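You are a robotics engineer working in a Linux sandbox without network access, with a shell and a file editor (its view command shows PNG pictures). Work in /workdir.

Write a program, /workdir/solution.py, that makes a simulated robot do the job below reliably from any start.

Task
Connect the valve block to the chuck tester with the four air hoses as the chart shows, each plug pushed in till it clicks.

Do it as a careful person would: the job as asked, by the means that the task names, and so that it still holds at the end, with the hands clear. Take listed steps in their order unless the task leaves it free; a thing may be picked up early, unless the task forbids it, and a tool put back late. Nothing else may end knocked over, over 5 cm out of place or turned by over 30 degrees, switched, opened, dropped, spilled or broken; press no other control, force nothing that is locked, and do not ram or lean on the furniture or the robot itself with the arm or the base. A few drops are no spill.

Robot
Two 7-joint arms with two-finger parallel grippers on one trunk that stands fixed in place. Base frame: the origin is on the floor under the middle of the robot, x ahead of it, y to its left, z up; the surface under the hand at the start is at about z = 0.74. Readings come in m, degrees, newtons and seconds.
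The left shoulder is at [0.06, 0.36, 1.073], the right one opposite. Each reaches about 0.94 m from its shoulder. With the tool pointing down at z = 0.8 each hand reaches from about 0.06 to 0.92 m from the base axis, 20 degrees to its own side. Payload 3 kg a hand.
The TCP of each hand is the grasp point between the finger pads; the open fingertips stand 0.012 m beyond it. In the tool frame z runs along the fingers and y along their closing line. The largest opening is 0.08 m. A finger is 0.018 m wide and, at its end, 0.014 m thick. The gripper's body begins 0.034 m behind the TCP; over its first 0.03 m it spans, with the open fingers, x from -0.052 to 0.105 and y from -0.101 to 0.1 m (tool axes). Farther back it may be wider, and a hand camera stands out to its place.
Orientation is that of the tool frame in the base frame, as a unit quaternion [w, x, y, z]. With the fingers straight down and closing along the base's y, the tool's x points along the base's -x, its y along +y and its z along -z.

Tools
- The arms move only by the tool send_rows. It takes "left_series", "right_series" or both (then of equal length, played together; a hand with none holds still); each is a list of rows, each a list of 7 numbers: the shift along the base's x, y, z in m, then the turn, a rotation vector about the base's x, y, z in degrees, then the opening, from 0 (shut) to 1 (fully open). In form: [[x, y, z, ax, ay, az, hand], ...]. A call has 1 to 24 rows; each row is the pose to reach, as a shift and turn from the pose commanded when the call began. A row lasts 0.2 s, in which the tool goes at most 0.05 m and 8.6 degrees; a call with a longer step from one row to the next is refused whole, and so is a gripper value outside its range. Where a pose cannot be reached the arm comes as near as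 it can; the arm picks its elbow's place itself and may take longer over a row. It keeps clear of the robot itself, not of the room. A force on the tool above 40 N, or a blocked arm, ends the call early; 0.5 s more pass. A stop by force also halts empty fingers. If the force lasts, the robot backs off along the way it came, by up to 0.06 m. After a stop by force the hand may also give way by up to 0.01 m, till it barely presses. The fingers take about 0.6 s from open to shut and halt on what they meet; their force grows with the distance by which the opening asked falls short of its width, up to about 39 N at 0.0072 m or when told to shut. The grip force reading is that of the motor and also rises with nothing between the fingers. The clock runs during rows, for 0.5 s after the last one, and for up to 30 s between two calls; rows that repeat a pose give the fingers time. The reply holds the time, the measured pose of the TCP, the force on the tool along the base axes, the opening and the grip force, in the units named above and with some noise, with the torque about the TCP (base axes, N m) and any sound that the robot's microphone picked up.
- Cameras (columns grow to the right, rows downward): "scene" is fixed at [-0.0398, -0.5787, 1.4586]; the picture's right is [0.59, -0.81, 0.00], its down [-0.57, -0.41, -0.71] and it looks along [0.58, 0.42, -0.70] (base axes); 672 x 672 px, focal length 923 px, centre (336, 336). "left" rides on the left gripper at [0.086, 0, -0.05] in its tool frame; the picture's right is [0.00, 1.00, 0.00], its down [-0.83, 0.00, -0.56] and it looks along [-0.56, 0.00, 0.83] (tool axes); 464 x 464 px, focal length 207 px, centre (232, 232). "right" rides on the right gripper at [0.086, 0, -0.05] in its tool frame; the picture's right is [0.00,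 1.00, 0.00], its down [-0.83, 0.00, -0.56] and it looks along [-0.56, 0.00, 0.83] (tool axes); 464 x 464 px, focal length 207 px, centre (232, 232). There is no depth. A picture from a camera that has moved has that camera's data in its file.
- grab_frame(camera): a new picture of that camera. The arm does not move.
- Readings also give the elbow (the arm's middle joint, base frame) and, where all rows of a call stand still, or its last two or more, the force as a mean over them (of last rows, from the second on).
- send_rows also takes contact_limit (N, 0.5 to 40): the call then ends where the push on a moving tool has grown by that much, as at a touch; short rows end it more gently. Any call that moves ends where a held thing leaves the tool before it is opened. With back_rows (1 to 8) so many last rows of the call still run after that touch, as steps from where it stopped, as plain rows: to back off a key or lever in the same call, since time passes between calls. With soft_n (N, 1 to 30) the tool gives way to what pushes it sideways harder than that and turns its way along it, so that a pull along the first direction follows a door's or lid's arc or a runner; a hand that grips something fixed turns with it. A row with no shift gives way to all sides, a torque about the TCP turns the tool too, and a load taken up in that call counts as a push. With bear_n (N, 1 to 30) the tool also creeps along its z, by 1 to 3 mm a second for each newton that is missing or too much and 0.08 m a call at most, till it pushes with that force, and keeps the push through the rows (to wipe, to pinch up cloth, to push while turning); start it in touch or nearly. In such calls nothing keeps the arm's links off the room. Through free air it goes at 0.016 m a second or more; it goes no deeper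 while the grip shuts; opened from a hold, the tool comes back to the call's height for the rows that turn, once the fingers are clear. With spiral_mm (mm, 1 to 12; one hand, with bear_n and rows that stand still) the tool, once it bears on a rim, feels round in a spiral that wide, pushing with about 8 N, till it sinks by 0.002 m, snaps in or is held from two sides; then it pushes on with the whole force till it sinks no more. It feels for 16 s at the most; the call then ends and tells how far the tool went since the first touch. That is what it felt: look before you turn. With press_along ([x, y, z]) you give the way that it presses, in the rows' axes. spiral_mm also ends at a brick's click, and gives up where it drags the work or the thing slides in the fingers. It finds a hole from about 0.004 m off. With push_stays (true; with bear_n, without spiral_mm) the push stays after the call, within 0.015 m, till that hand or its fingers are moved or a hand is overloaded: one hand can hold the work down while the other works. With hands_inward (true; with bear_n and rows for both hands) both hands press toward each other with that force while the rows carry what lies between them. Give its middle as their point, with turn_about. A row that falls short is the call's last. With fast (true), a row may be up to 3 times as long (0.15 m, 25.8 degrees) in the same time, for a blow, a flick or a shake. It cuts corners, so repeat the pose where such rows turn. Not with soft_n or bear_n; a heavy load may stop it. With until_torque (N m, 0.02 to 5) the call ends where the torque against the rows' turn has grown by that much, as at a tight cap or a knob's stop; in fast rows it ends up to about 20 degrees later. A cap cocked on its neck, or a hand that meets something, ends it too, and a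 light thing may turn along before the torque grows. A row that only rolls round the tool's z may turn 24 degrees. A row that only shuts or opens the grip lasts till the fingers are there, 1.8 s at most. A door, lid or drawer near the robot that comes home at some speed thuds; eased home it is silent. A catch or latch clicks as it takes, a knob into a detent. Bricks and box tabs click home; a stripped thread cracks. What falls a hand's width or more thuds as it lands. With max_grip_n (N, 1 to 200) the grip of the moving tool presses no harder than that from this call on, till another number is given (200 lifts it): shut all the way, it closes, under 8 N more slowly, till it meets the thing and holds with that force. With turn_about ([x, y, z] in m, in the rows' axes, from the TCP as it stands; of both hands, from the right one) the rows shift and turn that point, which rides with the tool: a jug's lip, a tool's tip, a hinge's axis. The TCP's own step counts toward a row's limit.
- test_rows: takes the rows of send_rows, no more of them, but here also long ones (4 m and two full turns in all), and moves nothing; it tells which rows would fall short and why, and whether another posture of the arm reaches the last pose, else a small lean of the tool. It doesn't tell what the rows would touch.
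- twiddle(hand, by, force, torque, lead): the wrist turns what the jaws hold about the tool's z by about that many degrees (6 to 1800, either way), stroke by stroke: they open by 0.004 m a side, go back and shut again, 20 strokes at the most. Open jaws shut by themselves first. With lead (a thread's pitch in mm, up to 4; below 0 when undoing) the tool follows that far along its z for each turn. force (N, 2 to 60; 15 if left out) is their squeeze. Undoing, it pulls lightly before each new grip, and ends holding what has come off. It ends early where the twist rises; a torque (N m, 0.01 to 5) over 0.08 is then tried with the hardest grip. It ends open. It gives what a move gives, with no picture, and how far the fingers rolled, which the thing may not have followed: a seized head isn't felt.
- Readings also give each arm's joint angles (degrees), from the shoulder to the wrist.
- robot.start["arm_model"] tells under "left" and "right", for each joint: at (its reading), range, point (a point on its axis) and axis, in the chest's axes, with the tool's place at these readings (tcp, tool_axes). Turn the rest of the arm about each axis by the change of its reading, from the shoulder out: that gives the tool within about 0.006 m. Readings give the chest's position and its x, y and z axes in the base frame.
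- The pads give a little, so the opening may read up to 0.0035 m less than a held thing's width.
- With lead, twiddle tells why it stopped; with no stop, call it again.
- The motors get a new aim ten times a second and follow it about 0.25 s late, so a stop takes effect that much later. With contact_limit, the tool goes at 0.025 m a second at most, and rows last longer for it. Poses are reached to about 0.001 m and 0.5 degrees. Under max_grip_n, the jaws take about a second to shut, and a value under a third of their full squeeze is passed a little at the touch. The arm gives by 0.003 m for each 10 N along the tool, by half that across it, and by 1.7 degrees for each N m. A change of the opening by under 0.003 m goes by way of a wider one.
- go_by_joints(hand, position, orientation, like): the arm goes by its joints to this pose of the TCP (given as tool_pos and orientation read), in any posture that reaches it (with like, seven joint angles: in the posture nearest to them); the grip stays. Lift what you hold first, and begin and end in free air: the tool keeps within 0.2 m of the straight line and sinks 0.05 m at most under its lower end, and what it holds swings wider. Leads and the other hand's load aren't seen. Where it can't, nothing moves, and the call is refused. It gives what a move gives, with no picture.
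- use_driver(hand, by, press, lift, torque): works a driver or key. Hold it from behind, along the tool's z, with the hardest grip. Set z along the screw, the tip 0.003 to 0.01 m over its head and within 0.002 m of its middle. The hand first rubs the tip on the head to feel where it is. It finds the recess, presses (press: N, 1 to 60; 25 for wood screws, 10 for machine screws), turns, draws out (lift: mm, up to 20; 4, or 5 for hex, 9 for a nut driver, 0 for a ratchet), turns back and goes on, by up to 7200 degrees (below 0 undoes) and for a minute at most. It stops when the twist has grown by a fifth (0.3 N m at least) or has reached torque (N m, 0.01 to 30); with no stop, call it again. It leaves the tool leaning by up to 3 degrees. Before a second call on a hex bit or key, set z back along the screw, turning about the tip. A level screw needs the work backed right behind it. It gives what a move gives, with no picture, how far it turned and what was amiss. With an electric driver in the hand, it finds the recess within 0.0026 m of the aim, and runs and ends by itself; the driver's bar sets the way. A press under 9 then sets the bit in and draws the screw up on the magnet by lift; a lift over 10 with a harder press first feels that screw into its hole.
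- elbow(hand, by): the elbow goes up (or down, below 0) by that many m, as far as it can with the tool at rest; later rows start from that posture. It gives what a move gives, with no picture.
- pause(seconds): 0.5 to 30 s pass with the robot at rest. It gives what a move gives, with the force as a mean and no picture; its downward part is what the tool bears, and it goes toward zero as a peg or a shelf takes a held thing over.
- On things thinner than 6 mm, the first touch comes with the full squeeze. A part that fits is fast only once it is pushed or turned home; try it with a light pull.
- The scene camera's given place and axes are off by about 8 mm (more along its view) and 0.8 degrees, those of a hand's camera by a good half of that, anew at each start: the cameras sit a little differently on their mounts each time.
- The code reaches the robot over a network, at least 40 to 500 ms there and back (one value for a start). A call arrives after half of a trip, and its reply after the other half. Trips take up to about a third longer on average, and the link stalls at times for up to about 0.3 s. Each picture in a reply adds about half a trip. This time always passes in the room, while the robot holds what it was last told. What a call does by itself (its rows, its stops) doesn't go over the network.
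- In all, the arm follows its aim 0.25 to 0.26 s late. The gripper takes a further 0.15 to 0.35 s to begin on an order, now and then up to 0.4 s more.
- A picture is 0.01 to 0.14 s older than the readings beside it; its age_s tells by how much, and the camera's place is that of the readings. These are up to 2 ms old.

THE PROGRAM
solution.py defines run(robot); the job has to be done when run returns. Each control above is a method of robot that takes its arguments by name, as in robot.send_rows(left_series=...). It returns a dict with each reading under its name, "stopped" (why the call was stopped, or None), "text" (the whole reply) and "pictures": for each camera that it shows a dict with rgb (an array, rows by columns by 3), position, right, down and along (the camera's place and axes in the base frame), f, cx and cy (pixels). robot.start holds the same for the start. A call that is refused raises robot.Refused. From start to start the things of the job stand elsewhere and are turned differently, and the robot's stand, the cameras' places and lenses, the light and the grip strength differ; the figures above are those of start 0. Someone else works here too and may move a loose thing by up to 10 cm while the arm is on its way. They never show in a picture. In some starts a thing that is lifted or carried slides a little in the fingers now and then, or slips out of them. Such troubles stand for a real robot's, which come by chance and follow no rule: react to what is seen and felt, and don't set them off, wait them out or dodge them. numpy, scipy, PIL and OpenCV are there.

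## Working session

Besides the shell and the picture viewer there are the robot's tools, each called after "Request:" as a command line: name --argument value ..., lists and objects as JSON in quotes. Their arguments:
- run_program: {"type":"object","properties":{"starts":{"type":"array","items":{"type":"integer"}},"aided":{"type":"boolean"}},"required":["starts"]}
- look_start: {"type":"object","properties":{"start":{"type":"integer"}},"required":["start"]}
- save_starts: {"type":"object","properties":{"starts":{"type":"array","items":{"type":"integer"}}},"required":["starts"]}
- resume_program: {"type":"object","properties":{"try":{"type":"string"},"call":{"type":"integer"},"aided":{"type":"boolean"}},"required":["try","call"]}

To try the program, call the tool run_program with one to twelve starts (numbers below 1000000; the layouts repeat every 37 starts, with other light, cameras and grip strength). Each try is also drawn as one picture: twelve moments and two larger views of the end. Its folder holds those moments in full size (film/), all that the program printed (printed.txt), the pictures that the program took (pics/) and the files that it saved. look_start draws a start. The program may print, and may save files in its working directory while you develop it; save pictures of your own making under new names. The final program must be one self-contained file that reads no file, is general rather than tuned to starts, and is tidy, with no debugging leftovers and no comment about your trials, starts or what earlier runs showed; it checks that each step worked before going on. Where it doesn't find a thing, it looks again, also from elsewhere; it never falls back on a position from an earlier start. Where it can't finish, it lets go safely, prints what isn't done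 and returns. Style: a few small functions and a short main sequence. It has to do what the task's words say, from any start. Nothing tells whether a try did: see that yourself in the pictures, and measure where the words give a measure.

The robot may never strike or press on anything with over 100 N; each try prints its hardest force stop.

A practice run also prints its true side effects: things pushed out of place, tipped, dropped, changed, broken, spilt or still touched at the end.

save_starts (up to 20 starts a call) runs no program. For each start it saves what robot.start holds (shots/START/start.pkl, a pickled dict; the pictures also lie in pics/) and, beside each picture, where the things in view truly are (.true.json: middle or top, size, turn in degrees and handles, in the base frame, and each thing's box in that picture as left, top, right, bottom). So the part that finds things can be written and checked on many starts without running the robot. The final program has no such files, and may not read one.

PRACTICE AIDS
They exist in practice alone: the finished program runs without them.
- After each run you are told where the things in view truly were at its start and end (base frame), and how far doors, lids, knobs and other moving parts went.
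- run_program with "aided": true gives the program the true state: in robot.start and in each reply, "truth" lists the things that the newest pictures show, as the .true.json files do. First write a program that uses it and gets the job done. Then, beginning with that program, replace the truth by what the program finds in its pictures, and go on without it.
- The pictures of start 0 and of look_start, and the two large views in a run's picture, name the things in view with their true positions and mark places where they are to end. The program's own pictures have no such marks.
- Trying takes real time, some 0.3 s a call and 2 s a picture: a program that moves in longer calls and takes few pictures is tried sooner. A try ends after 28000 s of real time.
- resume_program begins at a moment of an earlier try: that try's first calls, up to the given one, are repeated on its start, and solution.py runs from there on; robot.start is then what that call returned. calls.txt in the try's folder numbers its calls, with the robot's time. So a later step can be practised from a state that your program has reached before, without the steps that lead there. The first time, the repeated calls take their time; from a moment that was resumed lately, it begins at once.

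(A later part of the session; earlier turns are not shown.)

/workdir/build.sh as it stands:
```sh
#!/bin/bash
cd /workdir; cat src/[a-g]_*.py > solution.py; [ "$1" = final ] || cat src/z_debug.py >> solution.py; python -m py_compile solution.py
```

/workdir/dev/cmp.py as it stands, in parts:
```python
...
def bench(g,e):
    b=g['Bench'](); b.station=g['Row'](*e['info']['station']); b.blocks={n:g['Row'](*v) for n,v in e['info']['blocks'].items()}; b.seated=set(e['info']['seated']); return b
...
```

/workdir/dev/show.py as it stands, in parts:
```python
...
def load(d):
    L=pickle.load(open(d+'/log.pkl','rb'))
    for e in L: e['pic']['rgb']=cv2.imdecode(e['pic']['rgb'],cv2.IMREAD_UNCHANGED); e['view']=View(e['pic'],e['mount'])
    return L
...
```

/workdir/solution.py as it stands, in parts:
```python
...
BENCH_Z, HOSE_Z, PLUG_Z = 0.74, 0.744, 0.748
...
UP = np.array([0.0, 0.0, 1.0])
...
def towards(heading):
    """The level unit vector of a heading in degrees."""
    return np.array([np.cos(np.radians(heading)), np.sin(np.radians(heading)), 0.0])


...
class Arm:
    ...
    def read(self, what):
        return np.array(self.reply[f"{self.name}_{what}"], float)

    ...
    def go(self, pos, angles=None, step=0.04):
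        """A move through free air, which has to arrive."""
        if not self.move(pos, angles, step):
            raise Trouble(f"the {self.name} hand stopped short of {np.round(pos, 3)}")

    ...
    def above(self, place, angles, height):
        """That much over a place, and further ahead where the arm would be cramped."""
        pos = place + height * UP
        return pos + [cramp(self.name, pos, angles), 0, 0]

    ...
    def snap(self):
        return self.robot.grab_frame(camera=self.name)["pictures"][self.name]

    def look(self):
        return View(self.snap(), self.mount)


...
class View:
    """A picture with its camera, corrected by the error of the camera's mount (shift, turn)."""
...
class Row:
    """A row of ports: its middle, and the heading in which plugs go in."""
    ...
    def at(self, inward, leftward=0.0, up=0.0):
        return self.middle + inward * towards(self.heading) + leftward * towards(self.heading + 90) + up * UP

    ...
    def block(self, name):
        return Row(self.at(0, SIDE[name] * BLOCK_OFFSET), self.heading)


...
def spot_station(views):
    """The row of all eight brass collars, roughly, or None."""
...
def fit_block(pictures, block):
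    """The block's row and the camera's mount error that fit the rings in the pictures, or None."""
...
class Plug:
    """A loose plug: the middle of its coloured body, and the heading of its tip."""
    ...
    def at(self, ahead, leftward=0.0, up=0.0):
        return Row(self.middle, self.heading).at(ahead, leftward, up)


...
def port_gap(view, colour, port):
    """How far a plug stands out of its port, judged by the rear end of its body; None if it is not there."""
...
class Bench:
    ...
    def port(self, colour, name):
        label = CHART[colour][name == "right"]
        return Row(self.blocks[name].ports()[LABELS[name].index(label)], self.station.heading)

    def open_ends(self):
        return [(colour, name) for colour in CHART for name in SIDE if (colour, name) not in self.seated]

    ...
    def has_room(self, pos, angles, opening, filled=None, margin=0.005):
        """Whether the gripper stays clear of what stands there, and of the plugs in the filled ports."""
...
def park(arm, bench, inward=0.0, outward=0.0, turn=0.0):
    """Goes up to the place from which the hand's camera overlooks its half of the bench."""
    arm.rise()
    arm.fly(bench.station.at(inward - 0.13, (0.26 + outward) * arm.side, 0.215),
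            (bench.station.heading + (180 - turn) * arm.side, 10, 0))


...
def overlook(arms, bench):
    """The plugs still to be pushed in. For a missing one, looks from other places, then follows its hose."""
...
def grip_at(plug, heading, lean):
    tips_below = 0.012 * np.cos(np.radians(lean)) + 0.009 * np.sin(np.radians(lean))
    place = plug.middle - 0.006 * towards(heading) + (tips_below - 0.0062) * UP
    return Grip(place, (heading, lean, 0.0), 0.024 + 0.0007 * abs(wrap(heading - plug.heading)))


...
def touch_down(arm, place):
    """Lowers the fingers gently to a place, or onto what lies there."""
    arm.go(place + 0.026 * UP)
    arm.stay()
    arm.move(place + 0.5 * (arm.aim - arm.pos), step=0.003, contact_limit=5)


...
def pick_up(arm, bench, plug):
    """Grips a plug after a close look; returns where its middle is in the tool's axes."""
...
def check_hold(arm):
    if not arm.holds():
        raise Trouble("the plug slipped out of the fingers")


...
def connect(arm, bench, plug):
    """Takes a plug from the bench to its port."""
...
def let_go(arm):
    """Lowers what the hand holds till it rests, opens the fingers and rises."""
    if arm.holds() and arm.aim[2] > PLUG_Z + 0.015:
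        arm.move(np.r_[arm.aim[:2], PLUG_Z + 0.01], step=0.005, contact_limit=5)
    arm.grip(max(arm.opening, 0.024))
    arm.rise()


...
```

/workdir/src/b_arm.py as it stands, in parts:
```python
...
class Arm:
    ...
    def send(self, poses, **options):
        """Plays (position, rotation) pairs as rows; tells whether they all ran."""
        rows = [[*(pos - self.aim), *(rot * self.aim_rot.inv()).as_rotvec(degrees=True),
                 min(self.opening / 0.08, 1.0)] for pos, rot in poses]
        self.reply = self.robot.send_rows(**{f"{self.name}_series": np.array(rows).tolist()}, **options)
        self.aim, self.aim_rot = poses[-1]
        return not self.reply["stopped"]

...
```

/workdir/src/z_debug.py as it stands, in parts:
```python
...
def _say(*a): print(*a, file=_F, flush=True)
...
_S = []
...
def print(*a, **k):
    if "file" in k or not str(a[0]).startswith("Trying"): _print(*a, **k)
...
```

View /workdir/v/a.png

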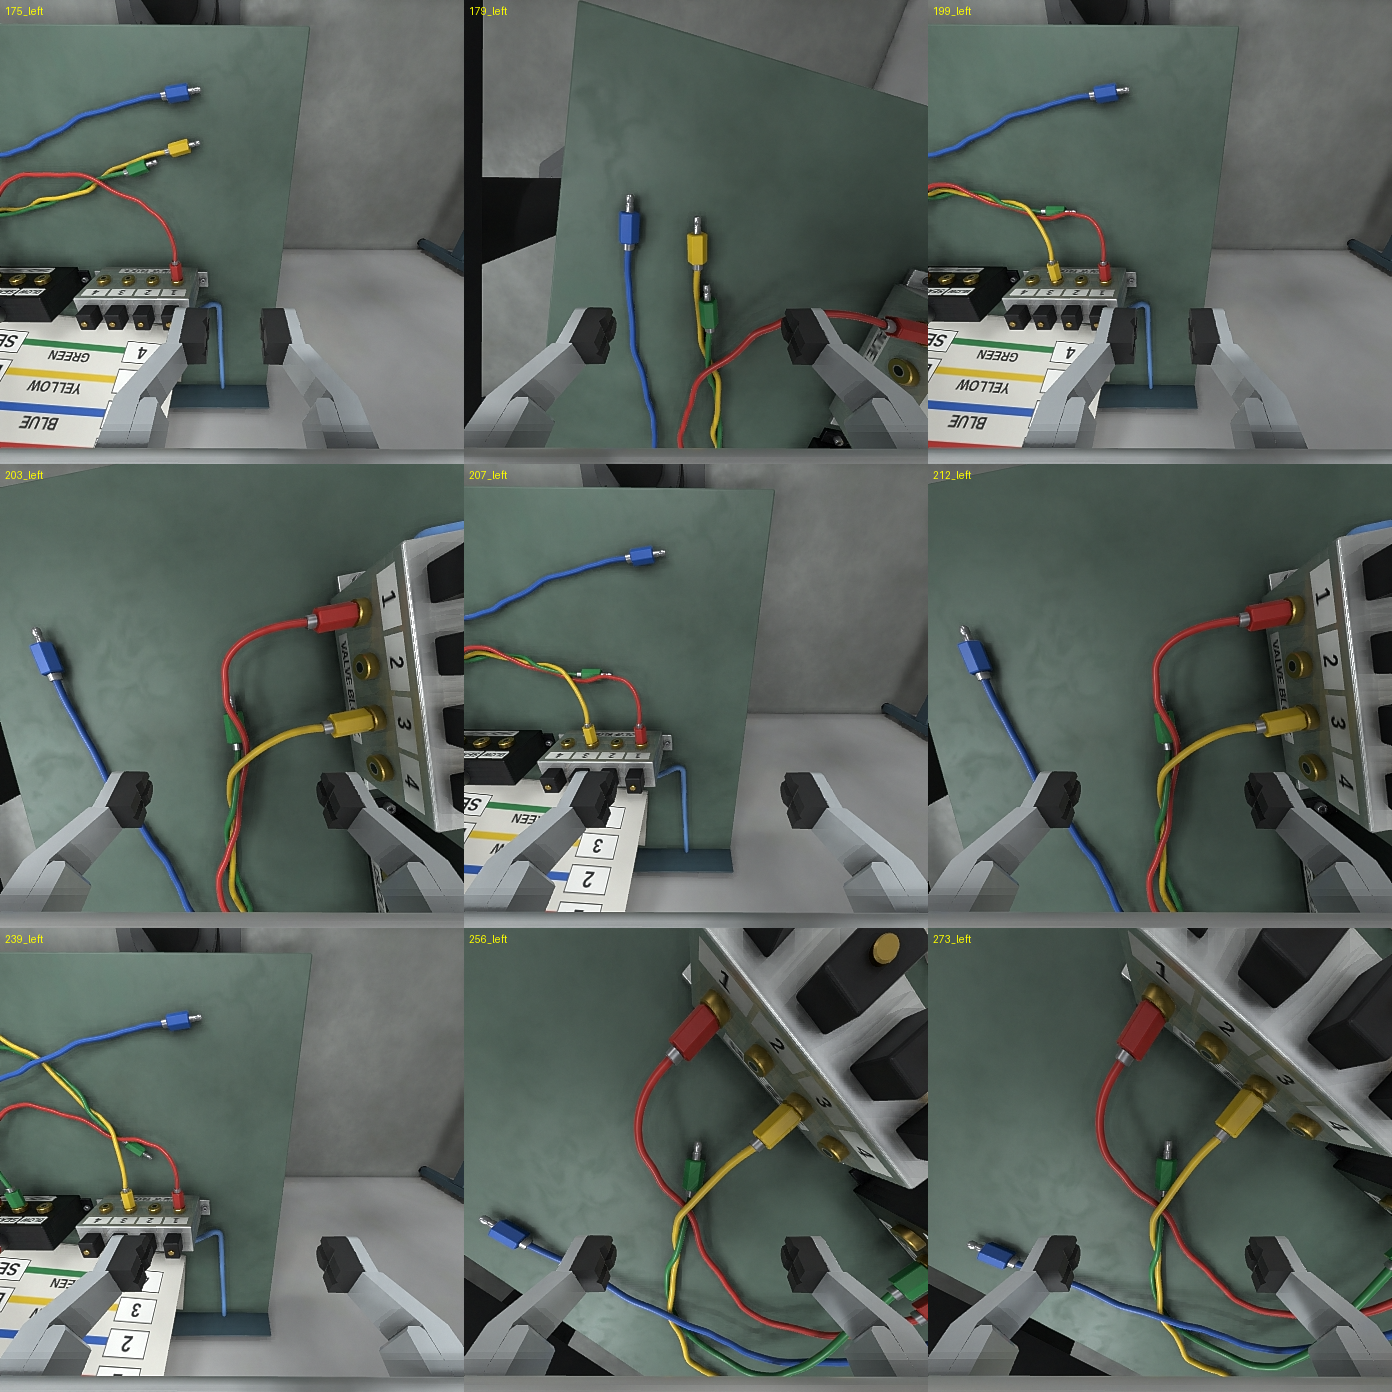

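```bash
cd /workdir; python - <<'E'
from PIL import Image, ImageDraw
d='runs/036_start70323/pics/'
names=['303_left','337_left','368_left','385_left','418_left','437_left','509_left','529_left','547_left']
S=Image.new('RGB',(464*3,464*3))
for i,n in enumerate(names):
    im=Image.open(d+n+'.png').convert('RGB'); ImageDraw.Draw(im).text((5,5),n,fill=(255,255,0)); S.paste(im,(464*(i%3),464*(i//3)))
S.save('v/b.png')
E
sed -n 225,300p runs/036_start70323/calls.txt | tr '\n' ';' | sed 's/send_rows/sr/g'
```

```text
225 442.3 s sr;226 443.4 s sr;227 447.4 s sr;228 452.4 s sr;229 457.1 s sr;230 457.2 s grab_frame;231 457.2 s grab_frame;232 463.5 s sr;233 464.3 s sr;234 464.3 s grab_frame;235 466.0 s sr;236 466.9 s sr;237 467.7 s sr;238 469.1 s sr;239 470.9 s sr;240 472.5 s sr;241 474.0 s sr;242 475.2 s sr;243 479.1 s sr;244 484.1 s sr;245 489.1 s sr;246 489.1 s grab_frame;247 489.2 s grab_frame;248 496.2 s sr;249 497.1 s sr;250 497.9 s sr;251 500.4 s sr;252 506.4 s sr;253 507.7 s sr;254 512.9 s sr;255 517.9 s sr;256 523.2 s sr;257 523.3 s grab_frame;258 523.4 s grab_frame;259 529.4 s sr;260 530.2 s sr;261 530.3 s grab_frame;262 531.8 s sr;263 532.7 s sr;264 533.5 s sr;265 534.9 s sr;266 536.8 s sr;267 538.4 s sr;268 539.9 s sr;269 541.1 s sr;270 545.0 s sr;271 550.0 s sr;272 554.8 s sr;273 554.8 s grab_frame;274 554.9 s grab_frame;275 559.2 s sr;276 562.4 s sr;277 563.3 s sr;278 564.1 s sr;279 566.5 s sr;280 568.0 s sr;281 570.0 s sr;282 570.7 s sr;283 574.4 s sr;284 576.0 s sr;285 579.6 s sr;286 584.5 s sr;287 587.7 s sr;288 590.9 s sr;289 590.9 s grab_frame;290 591.0 s grab_frame;291 596.6 s sr;292 597.3 s sr;293 597.4 s grab_frame;294 599.0 s sr;295 600.0 s sr;296 600.8 s sr;297 602.0 s sr;298 604.0 s sr;299 605.6 s sr;300 607.1 s sr;
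```

View /workdir/v/b.png

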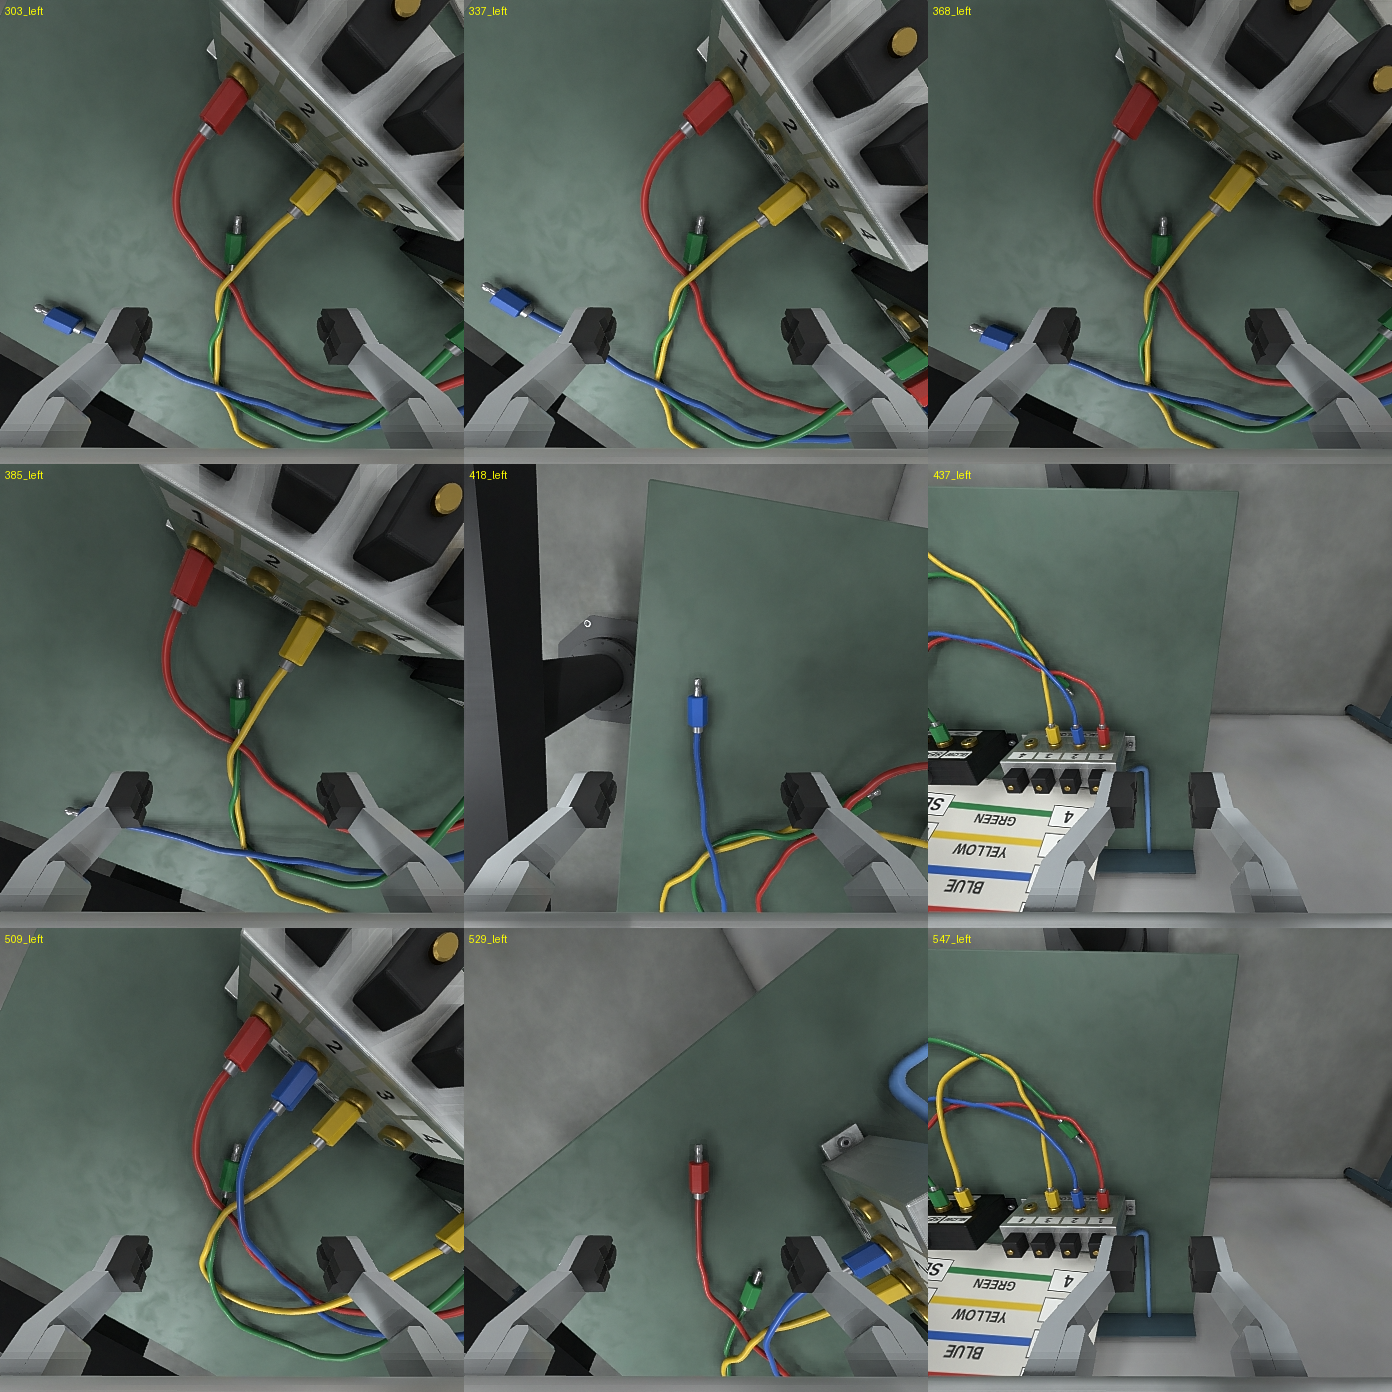

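```bash
cd /workdir; cat src/t_hook.py; cat build.sh; cat dev/sec.sh; mkdir -p keep; cp solution.py keep/final_036.py
cat > dev/state.py <<'E'
"""prints a harness that presets the survey of a run (from its saved pictures)"""
import sys, json, glob, numpy as np
from PIL import Image
src=''.join(open(f).read() for f in sorted(glob.glob('src/[a-g]_*.py')))
exec(src)
d='runs/'+sys.argv[1]+'/pics/'
def pic(f):
    j=json.load(open(f.replace('.png','.json'))); j={k:(np.array(v) if isinstance(v,list) else v) for k,v in j.items()}
    j['rgb']=np.asarray(Image.open(f).convert('RGB')); return j
L=sorted(glob.glob(d+'*_left.png'))[1:]; R=sorted(glob.glob(d+'*_right.png'))[1:]
st=spot_station([View(pic(L[0]),np.zeros(6)),View(pic(R[0]),np.zeros(6))])
out={}
for n,F in (('left',L),('right',R)):
    b,m=fit_block([pic(f) for f in F[1:6]],st.block(n)); out[n]=(b.middle.tolist(),float(b.heading),m.tolist())
print(f'''
_STATE = {out!r}
def survey(arms, bench):
    for n, (mid, h, m) in _STATE.items():
        bench.blocks[n], arms[n].mount = Row(np.array(mid), h), np.array(m)
    left, right = bench.blocks["left"].middle, bench.blocks["right"].middle
    bench.station = Row((left + right) / 2, np.degrees(np.arctan2(right[0] - left[0], left[1] - right[1])))
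    for arm in arms.values():
        arm.opening = 0.08
        park(arm, bench)
    views = {{name: arm.look() for name, arm in arms.items()}}
    bench.clicked = {{end: True for end in bench.open_ends() if port_gap(views[end[1]], end[0], bench.port(*end)) is not None}}
    _say("preset", bench.clicked)
''')
E
python dev/state.py 036_start70323 > src/t_state323.py; cat src/t_state323.py | cut -c1-300; sed -n 440,494p runs/036_start70323/calls.txt | tr '\n' ';' | sed 's/send_rows/sr/g'
```

```text
# ---- test of unhooking
_plug_all = plug_all
def plug_all(arms, bench):
    arm = arms["right"]
    for end in (("green", "left"), ("green", "right")):
        plugs = overlook(arms, bench); connect(arms[end[1]], bench, plugs[end]); park(arms[end[1]], bench)
    port = bench.port("green", "right")
    for turn, dx, dy in ((0, -0.03, -0.03), (0, -0.03, -0.04), (10, -0.04, -0.045), (-15, -0.05, -0.04), (0, -0.04, 0.06)):
        overlook(arms, bench)
        if ("green", "right") not in bench.seated: break
        place = port.at(-0.072, 0, -0.025); angles = (port.heading, 20, 0)
        arm.opening = 0.04
        arm.go(place + 0.1 * UP, angles); arm.go(place + 0.05 * UP); arm.move(place, step=0.004, contact_limit=8)
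        arm.grip(0.017); _say("HOOK", turn)
        arm.move(arm.aim + [dx, dy, 0.01], (port.heading + turn, 20, 0), step=0.003, contact_limit=4)
        let_go(arm); park(arm, bench)
    overlook(arms, bench)
#!/bin/bash
cd /workdir; cat src/[a-g]_*.py > solution.py; [ "$1" = final ] || cat src/z_debug.py >> solution.py; python -m py_compile solution.py
#!/bin/bash
# sec.sh run from to  : log lines of calls from..to
awk -v a=$2 -v b=$3 '{ if (match($0,/^ +#[0-9]+/)) n=substr($1,2)+0; if (n>=a && n<=b) print }' runs/$1/log.txt | sed "s/ j\[[^]]*\]//; s/ send//; s/'//g; s/, /,/g" | cut -c1-${4:-190}

_STATE = {'left': ([0.6190550129260066, 0.05115270332808648, 0.7848673742861006], 0.12337705679186348, [-0.002048823532133368, -0.003148977497210328, 0.0020820649079734727, -0.0011652966148793752, 0.00427036693588854, -0.004790127460431546]), 'right': ([0.6196212358472165, -0.1695401463168141, 0.785
def survey(arms, bench):
    for n, (mid, h, m) in _STATE.items():
        bench.blocks[n], arms[n].mount = Row(np.array(mid), h), np.array(m)
    left, right = bench.blocks["left"].middle, bench.blocks["right"].middle
    bench.station = Row((left + right) / 2, np.degrees(np.arctan2(right[0] - left[0], left[1] - right[1])))
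    for arm in arms.values():
        arm.opening = 0.08
        park(arm, bench)
    views = {name: arm.look() for name, arm in arms.items()}
    bench.clicked = {end: True for end in bench.open_ends() if port_gap(views[end[1]], end[0], bench.port(*end)) is not None}
    _say("preset", bench.clicked)

440 891.0 s sr;441 892.7 s sr;442 897.1 s sr;443 898.7 s sr;444 899.7 s sr;445 900.5 s sr;446 903.0 s sr;447 904.6 s sr;448 909.5 s sr;449 914.5 s sr;450 919.8 s sr;451 921.5 s go_by_joints;452 922.3 s sr;453 922.3 s grab_frame;454 922.4 s grab_frame;455 927.6 s sr;456 928.4 s sr;457 928.4 s grab_frame;458 930.1 s sr;459 931.0 s sr;460 931.8 s sr;461 934.2 s sr;462 936.5 s sr;463 937.9 s sr;464 939.4 s sr;465 940.6 s sr;466 943.6 s sr;467 945.3 s sr;468 946.7 s sr;469 949.9 s sr;470 954.9 s sr;471 960.1 s sr;472 960.1 s grab_frame;473 960.2 s grab_frame;474 965.3 s sr;475 966.1 s sr;476 966.1 s grab_frame;477 967.6 s sr;478 968.6 s sr;479 969.4 s sr;480 971.7 s sr;481 973.1 s sr;482 974.4 s sr;483 976.6 s sr;484 978.0 s sr;485 978.7 s sr;486 979.5 s sr;487 986.8 s sr;488 988.3 s sr;489 991.9 s sr;490 996.9 s sr;491 1000.0 s sr;492 1003.2 s sr;493 1003.2 s grab_frame;494 1003.3 s grab_frame;
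```

```bash
cd /workdir; cat > src/t_one.py <<'E'

def plug_all(arms, bench):
    for k in range(1):
        plugs = overlook(arms, bench); end = ("green", "left"); arm = arms["left"]
        bench.tried[end] += [connect] * 10
        try: connect(arm, bench, plugs[end])
        except Trouble as t:
            _say("trouble", t); arm.snap(); robot = arm.robot; robot.grab_frame(camera="scene"); let_go(arm)
        park(arm, bench)
    overlook(arms, bench)
E
cat src/[a-g]_*.py src/z_debug.py src/t_state323.py src/t_one.py > solution.py
```

```text
(no output)
```

Request:
resume_program --try "036_start70323" --call 229

```text
start 70323: the program ran to its end; ended at 533 s after 28 calls; force stops 3, the hardest at 40 N; side effects: none; picture: runs/037_start70323/film.png
truly, at the start (base frame, m): red air hose middle [0.464, -0.099, 0.744]; red hose plug middle [0.462, 0.147, 0.748], turned -166.0 degrees; red hose plug middle [0.465, -0.344, 0.748], turned -163.0 degrees; blue air hose middle [0.355, -0.038, 0.744]; blue hose plug middle [0.385, 0.206, 0.748], turned -174.0 degrees; blue hose plug middle [0.324, -0.281, 0.748], turned -177.0 degrees; yellow air hose middle [0.551, -0.104, 0.745]; yellow hose plug middle [0.535, 0.138, 0.748], turned 44.0 degrees; yellow hose plug middle [0.621, -0.334, 0.748], turned -152.0 degrees; green air hose middle [0.539, -0.181, 0.75]; green hose plug middle [0.542, 0.065, 0.748], turned -180.0 degrees; green hose plug middle [0.53, -0.426, 0.748], turned -4.0 degrees; brass height sleeve middle [0.54, -0.56, 0.794], turned -90.0 degrees
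truly, at the end (base frame, m): red air hose middle [0.451, -0.048, 0.753]; red hose plug middle [0.413, 0.182, 0.748], turned -3.0 degrees; red hose plug middle [0.604, -0.189, 0.784], turned 117.0 degrees; blue air hose middle [0.354, -0.038, 0.744]; blue hose plug middle [0.387, 0.206, 0.748], turned 178.0 degrees; blue hose plug middle [0.324, -0.281, 0.748], turned 173.0 degrees; yellow air hose middle [0.516, -0.115, 0.75]; yellow hose plug middle [0.598, 0.106, 0.748], turned -28.0 degrees; yellow hose plug middle [0.544, -0.341, 0.748], turned -151.0 degrees; green air hose middle [0.508, -0.175, 0.755]; green hose plug middle [0.61, -0.01, 0.785], turned 91.0 degrees; green hose plug middle [0.537, -0.408, 0.749], turned 17.0 degrees; brass height sleeve middle [0.54, -0.56, 0.794], turned -90.0 degrees; round anvil middle [0.42, -0.56, 0.757], turned -90.0 degrees; anvil holder middle [0.42, -0.56, 0.747], turned -90.0 degrees; hose chart middle [0.848, -0.122, 0.873], turned -97.0 degrees
Not plugged in: red in 1, blue in 2, blue in OPEN, yellow in 3, yellow in BLOW, green in SEAT, red in BOOST.
gL-45
```

```bash
cd /workdir; cat src/t_inject.py; cat > src/t_bury.py <<'E'

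# ---- stress test: one plug is laid before the ports, and other hoses are led over it
_next_step = next_step
_V = {}
def misplace(arm, bench, plug):
    rng = _V["rng"]
    pick_up(arm, bench, plug)
    arm.go(arm.above(arm.aim, (arm.heading, arm.lean), 0.045), step=0.015); check_hold(arm)
    st = bench.station
    spot = st.at(rng.uniform(-0.125, -0.085), arm.side * rng.uniform(0.06, 0.14)); spot[2] = PLUG_Z
    heading = st.heading + arm.side * rng.uniform(20, 80)
    for lean in (arm.lean, 30, 37):
        grip = grip_at(Plug(plug.colour, spot, heading, 1.0), heading, lean)
        if bench.has_room(grip.place, grip.angles, 0.024): break
    else:
        spot = spot - 0.025 * towards(st.heading); grip = grip_at(Plug(plug.colour, spot, heading, 1.0), heading, 30)
    arm.go(grip.place + 0.06 * UP, grip.angles, step=0.02)
    touch_down(arm, grip.place + 0.003 * UP)
    let_go(arm)
    _V["end"] = plug.colour, arm.name
    _S.append(f"[{plug.colour[0]}{arm.name[0].upper()}]")
def next_step(bench, plugs):
    if "rng" not in _V:
        rng = _V["rng"] = np.random.default_rng(int(bench.station.middle[0] * 1e7) % 100003)
        _V["side"], _V["count"] = ("left", "right")[rng.integers(2)], rng.integers(2, 4)
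    if "end" not in _V:
        mine = {e: p for e, p in plugs.items() if e[1] == _V["side"]}
        step, end = _next_step(bench, plugs)
        if step is connect:
            step, end = _next_step(bench, mine)
        return (misplace if step is connect else step), end
    if not _V.get("free"):
        mine = {e: p for e, p in plugs.items() if e[1] == _V["side"] and e != _V["end"]}
        if mine and sum(e[1] == _V["side"] for e in bench.seated) < _V["count"]:
            return _next_step(bench, mine)
        _V["free"] = True; bench.tried[_V["end"]].clear(); _S.append("|")
    return _next_step(bench, plugs)
E
cat src/[a-g]_*.py src/z_debug.py src/t_bury.py > solution.py; python -m py_compile solution.py
```

```text
# ---- fault injection (test only)
_carry0, _K = carry, defaultdict(int)
def carry(arm, bench, port, held):
    seed = int(abs(bench.station.middle[0] * 20) + abs(bench.station.middle[1] * 20 + 0.5) * 7) + int(arm.robot.start["left_tool_pos"][0] * 1e4)
    rng = np.random.default_rng(seed); when = [int(rng.integers(2, 5)), int(rng.integers(6, 9))]; kinds = [seed % 3, (seed + 1) % 3]
    _K["carry"] += 1
    kind = kinds[when.index(_K["carry"])] if _K["carry"] in when else None
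    if kind == 0:
        arm.move(bench.station.at(-0.345, 0.13 * arm.side, 0.015), (150 * arm.side, 20, 0), step=0.005, contact_limit=5)
    elif kind == 1:
        arm.go(port.at(-0.11, 0.02 * arm.side, 0.015), (port.heading + 15 * arm.side, arm.lean, 0), step=0.02)
    else:
        _carry0(arm, bench, port, held)
    if kind is not None:
        _S.append(f"<drop{kind}>"); arm.grip(0.03); arm.grip(0.0); check_hold(arm)
```

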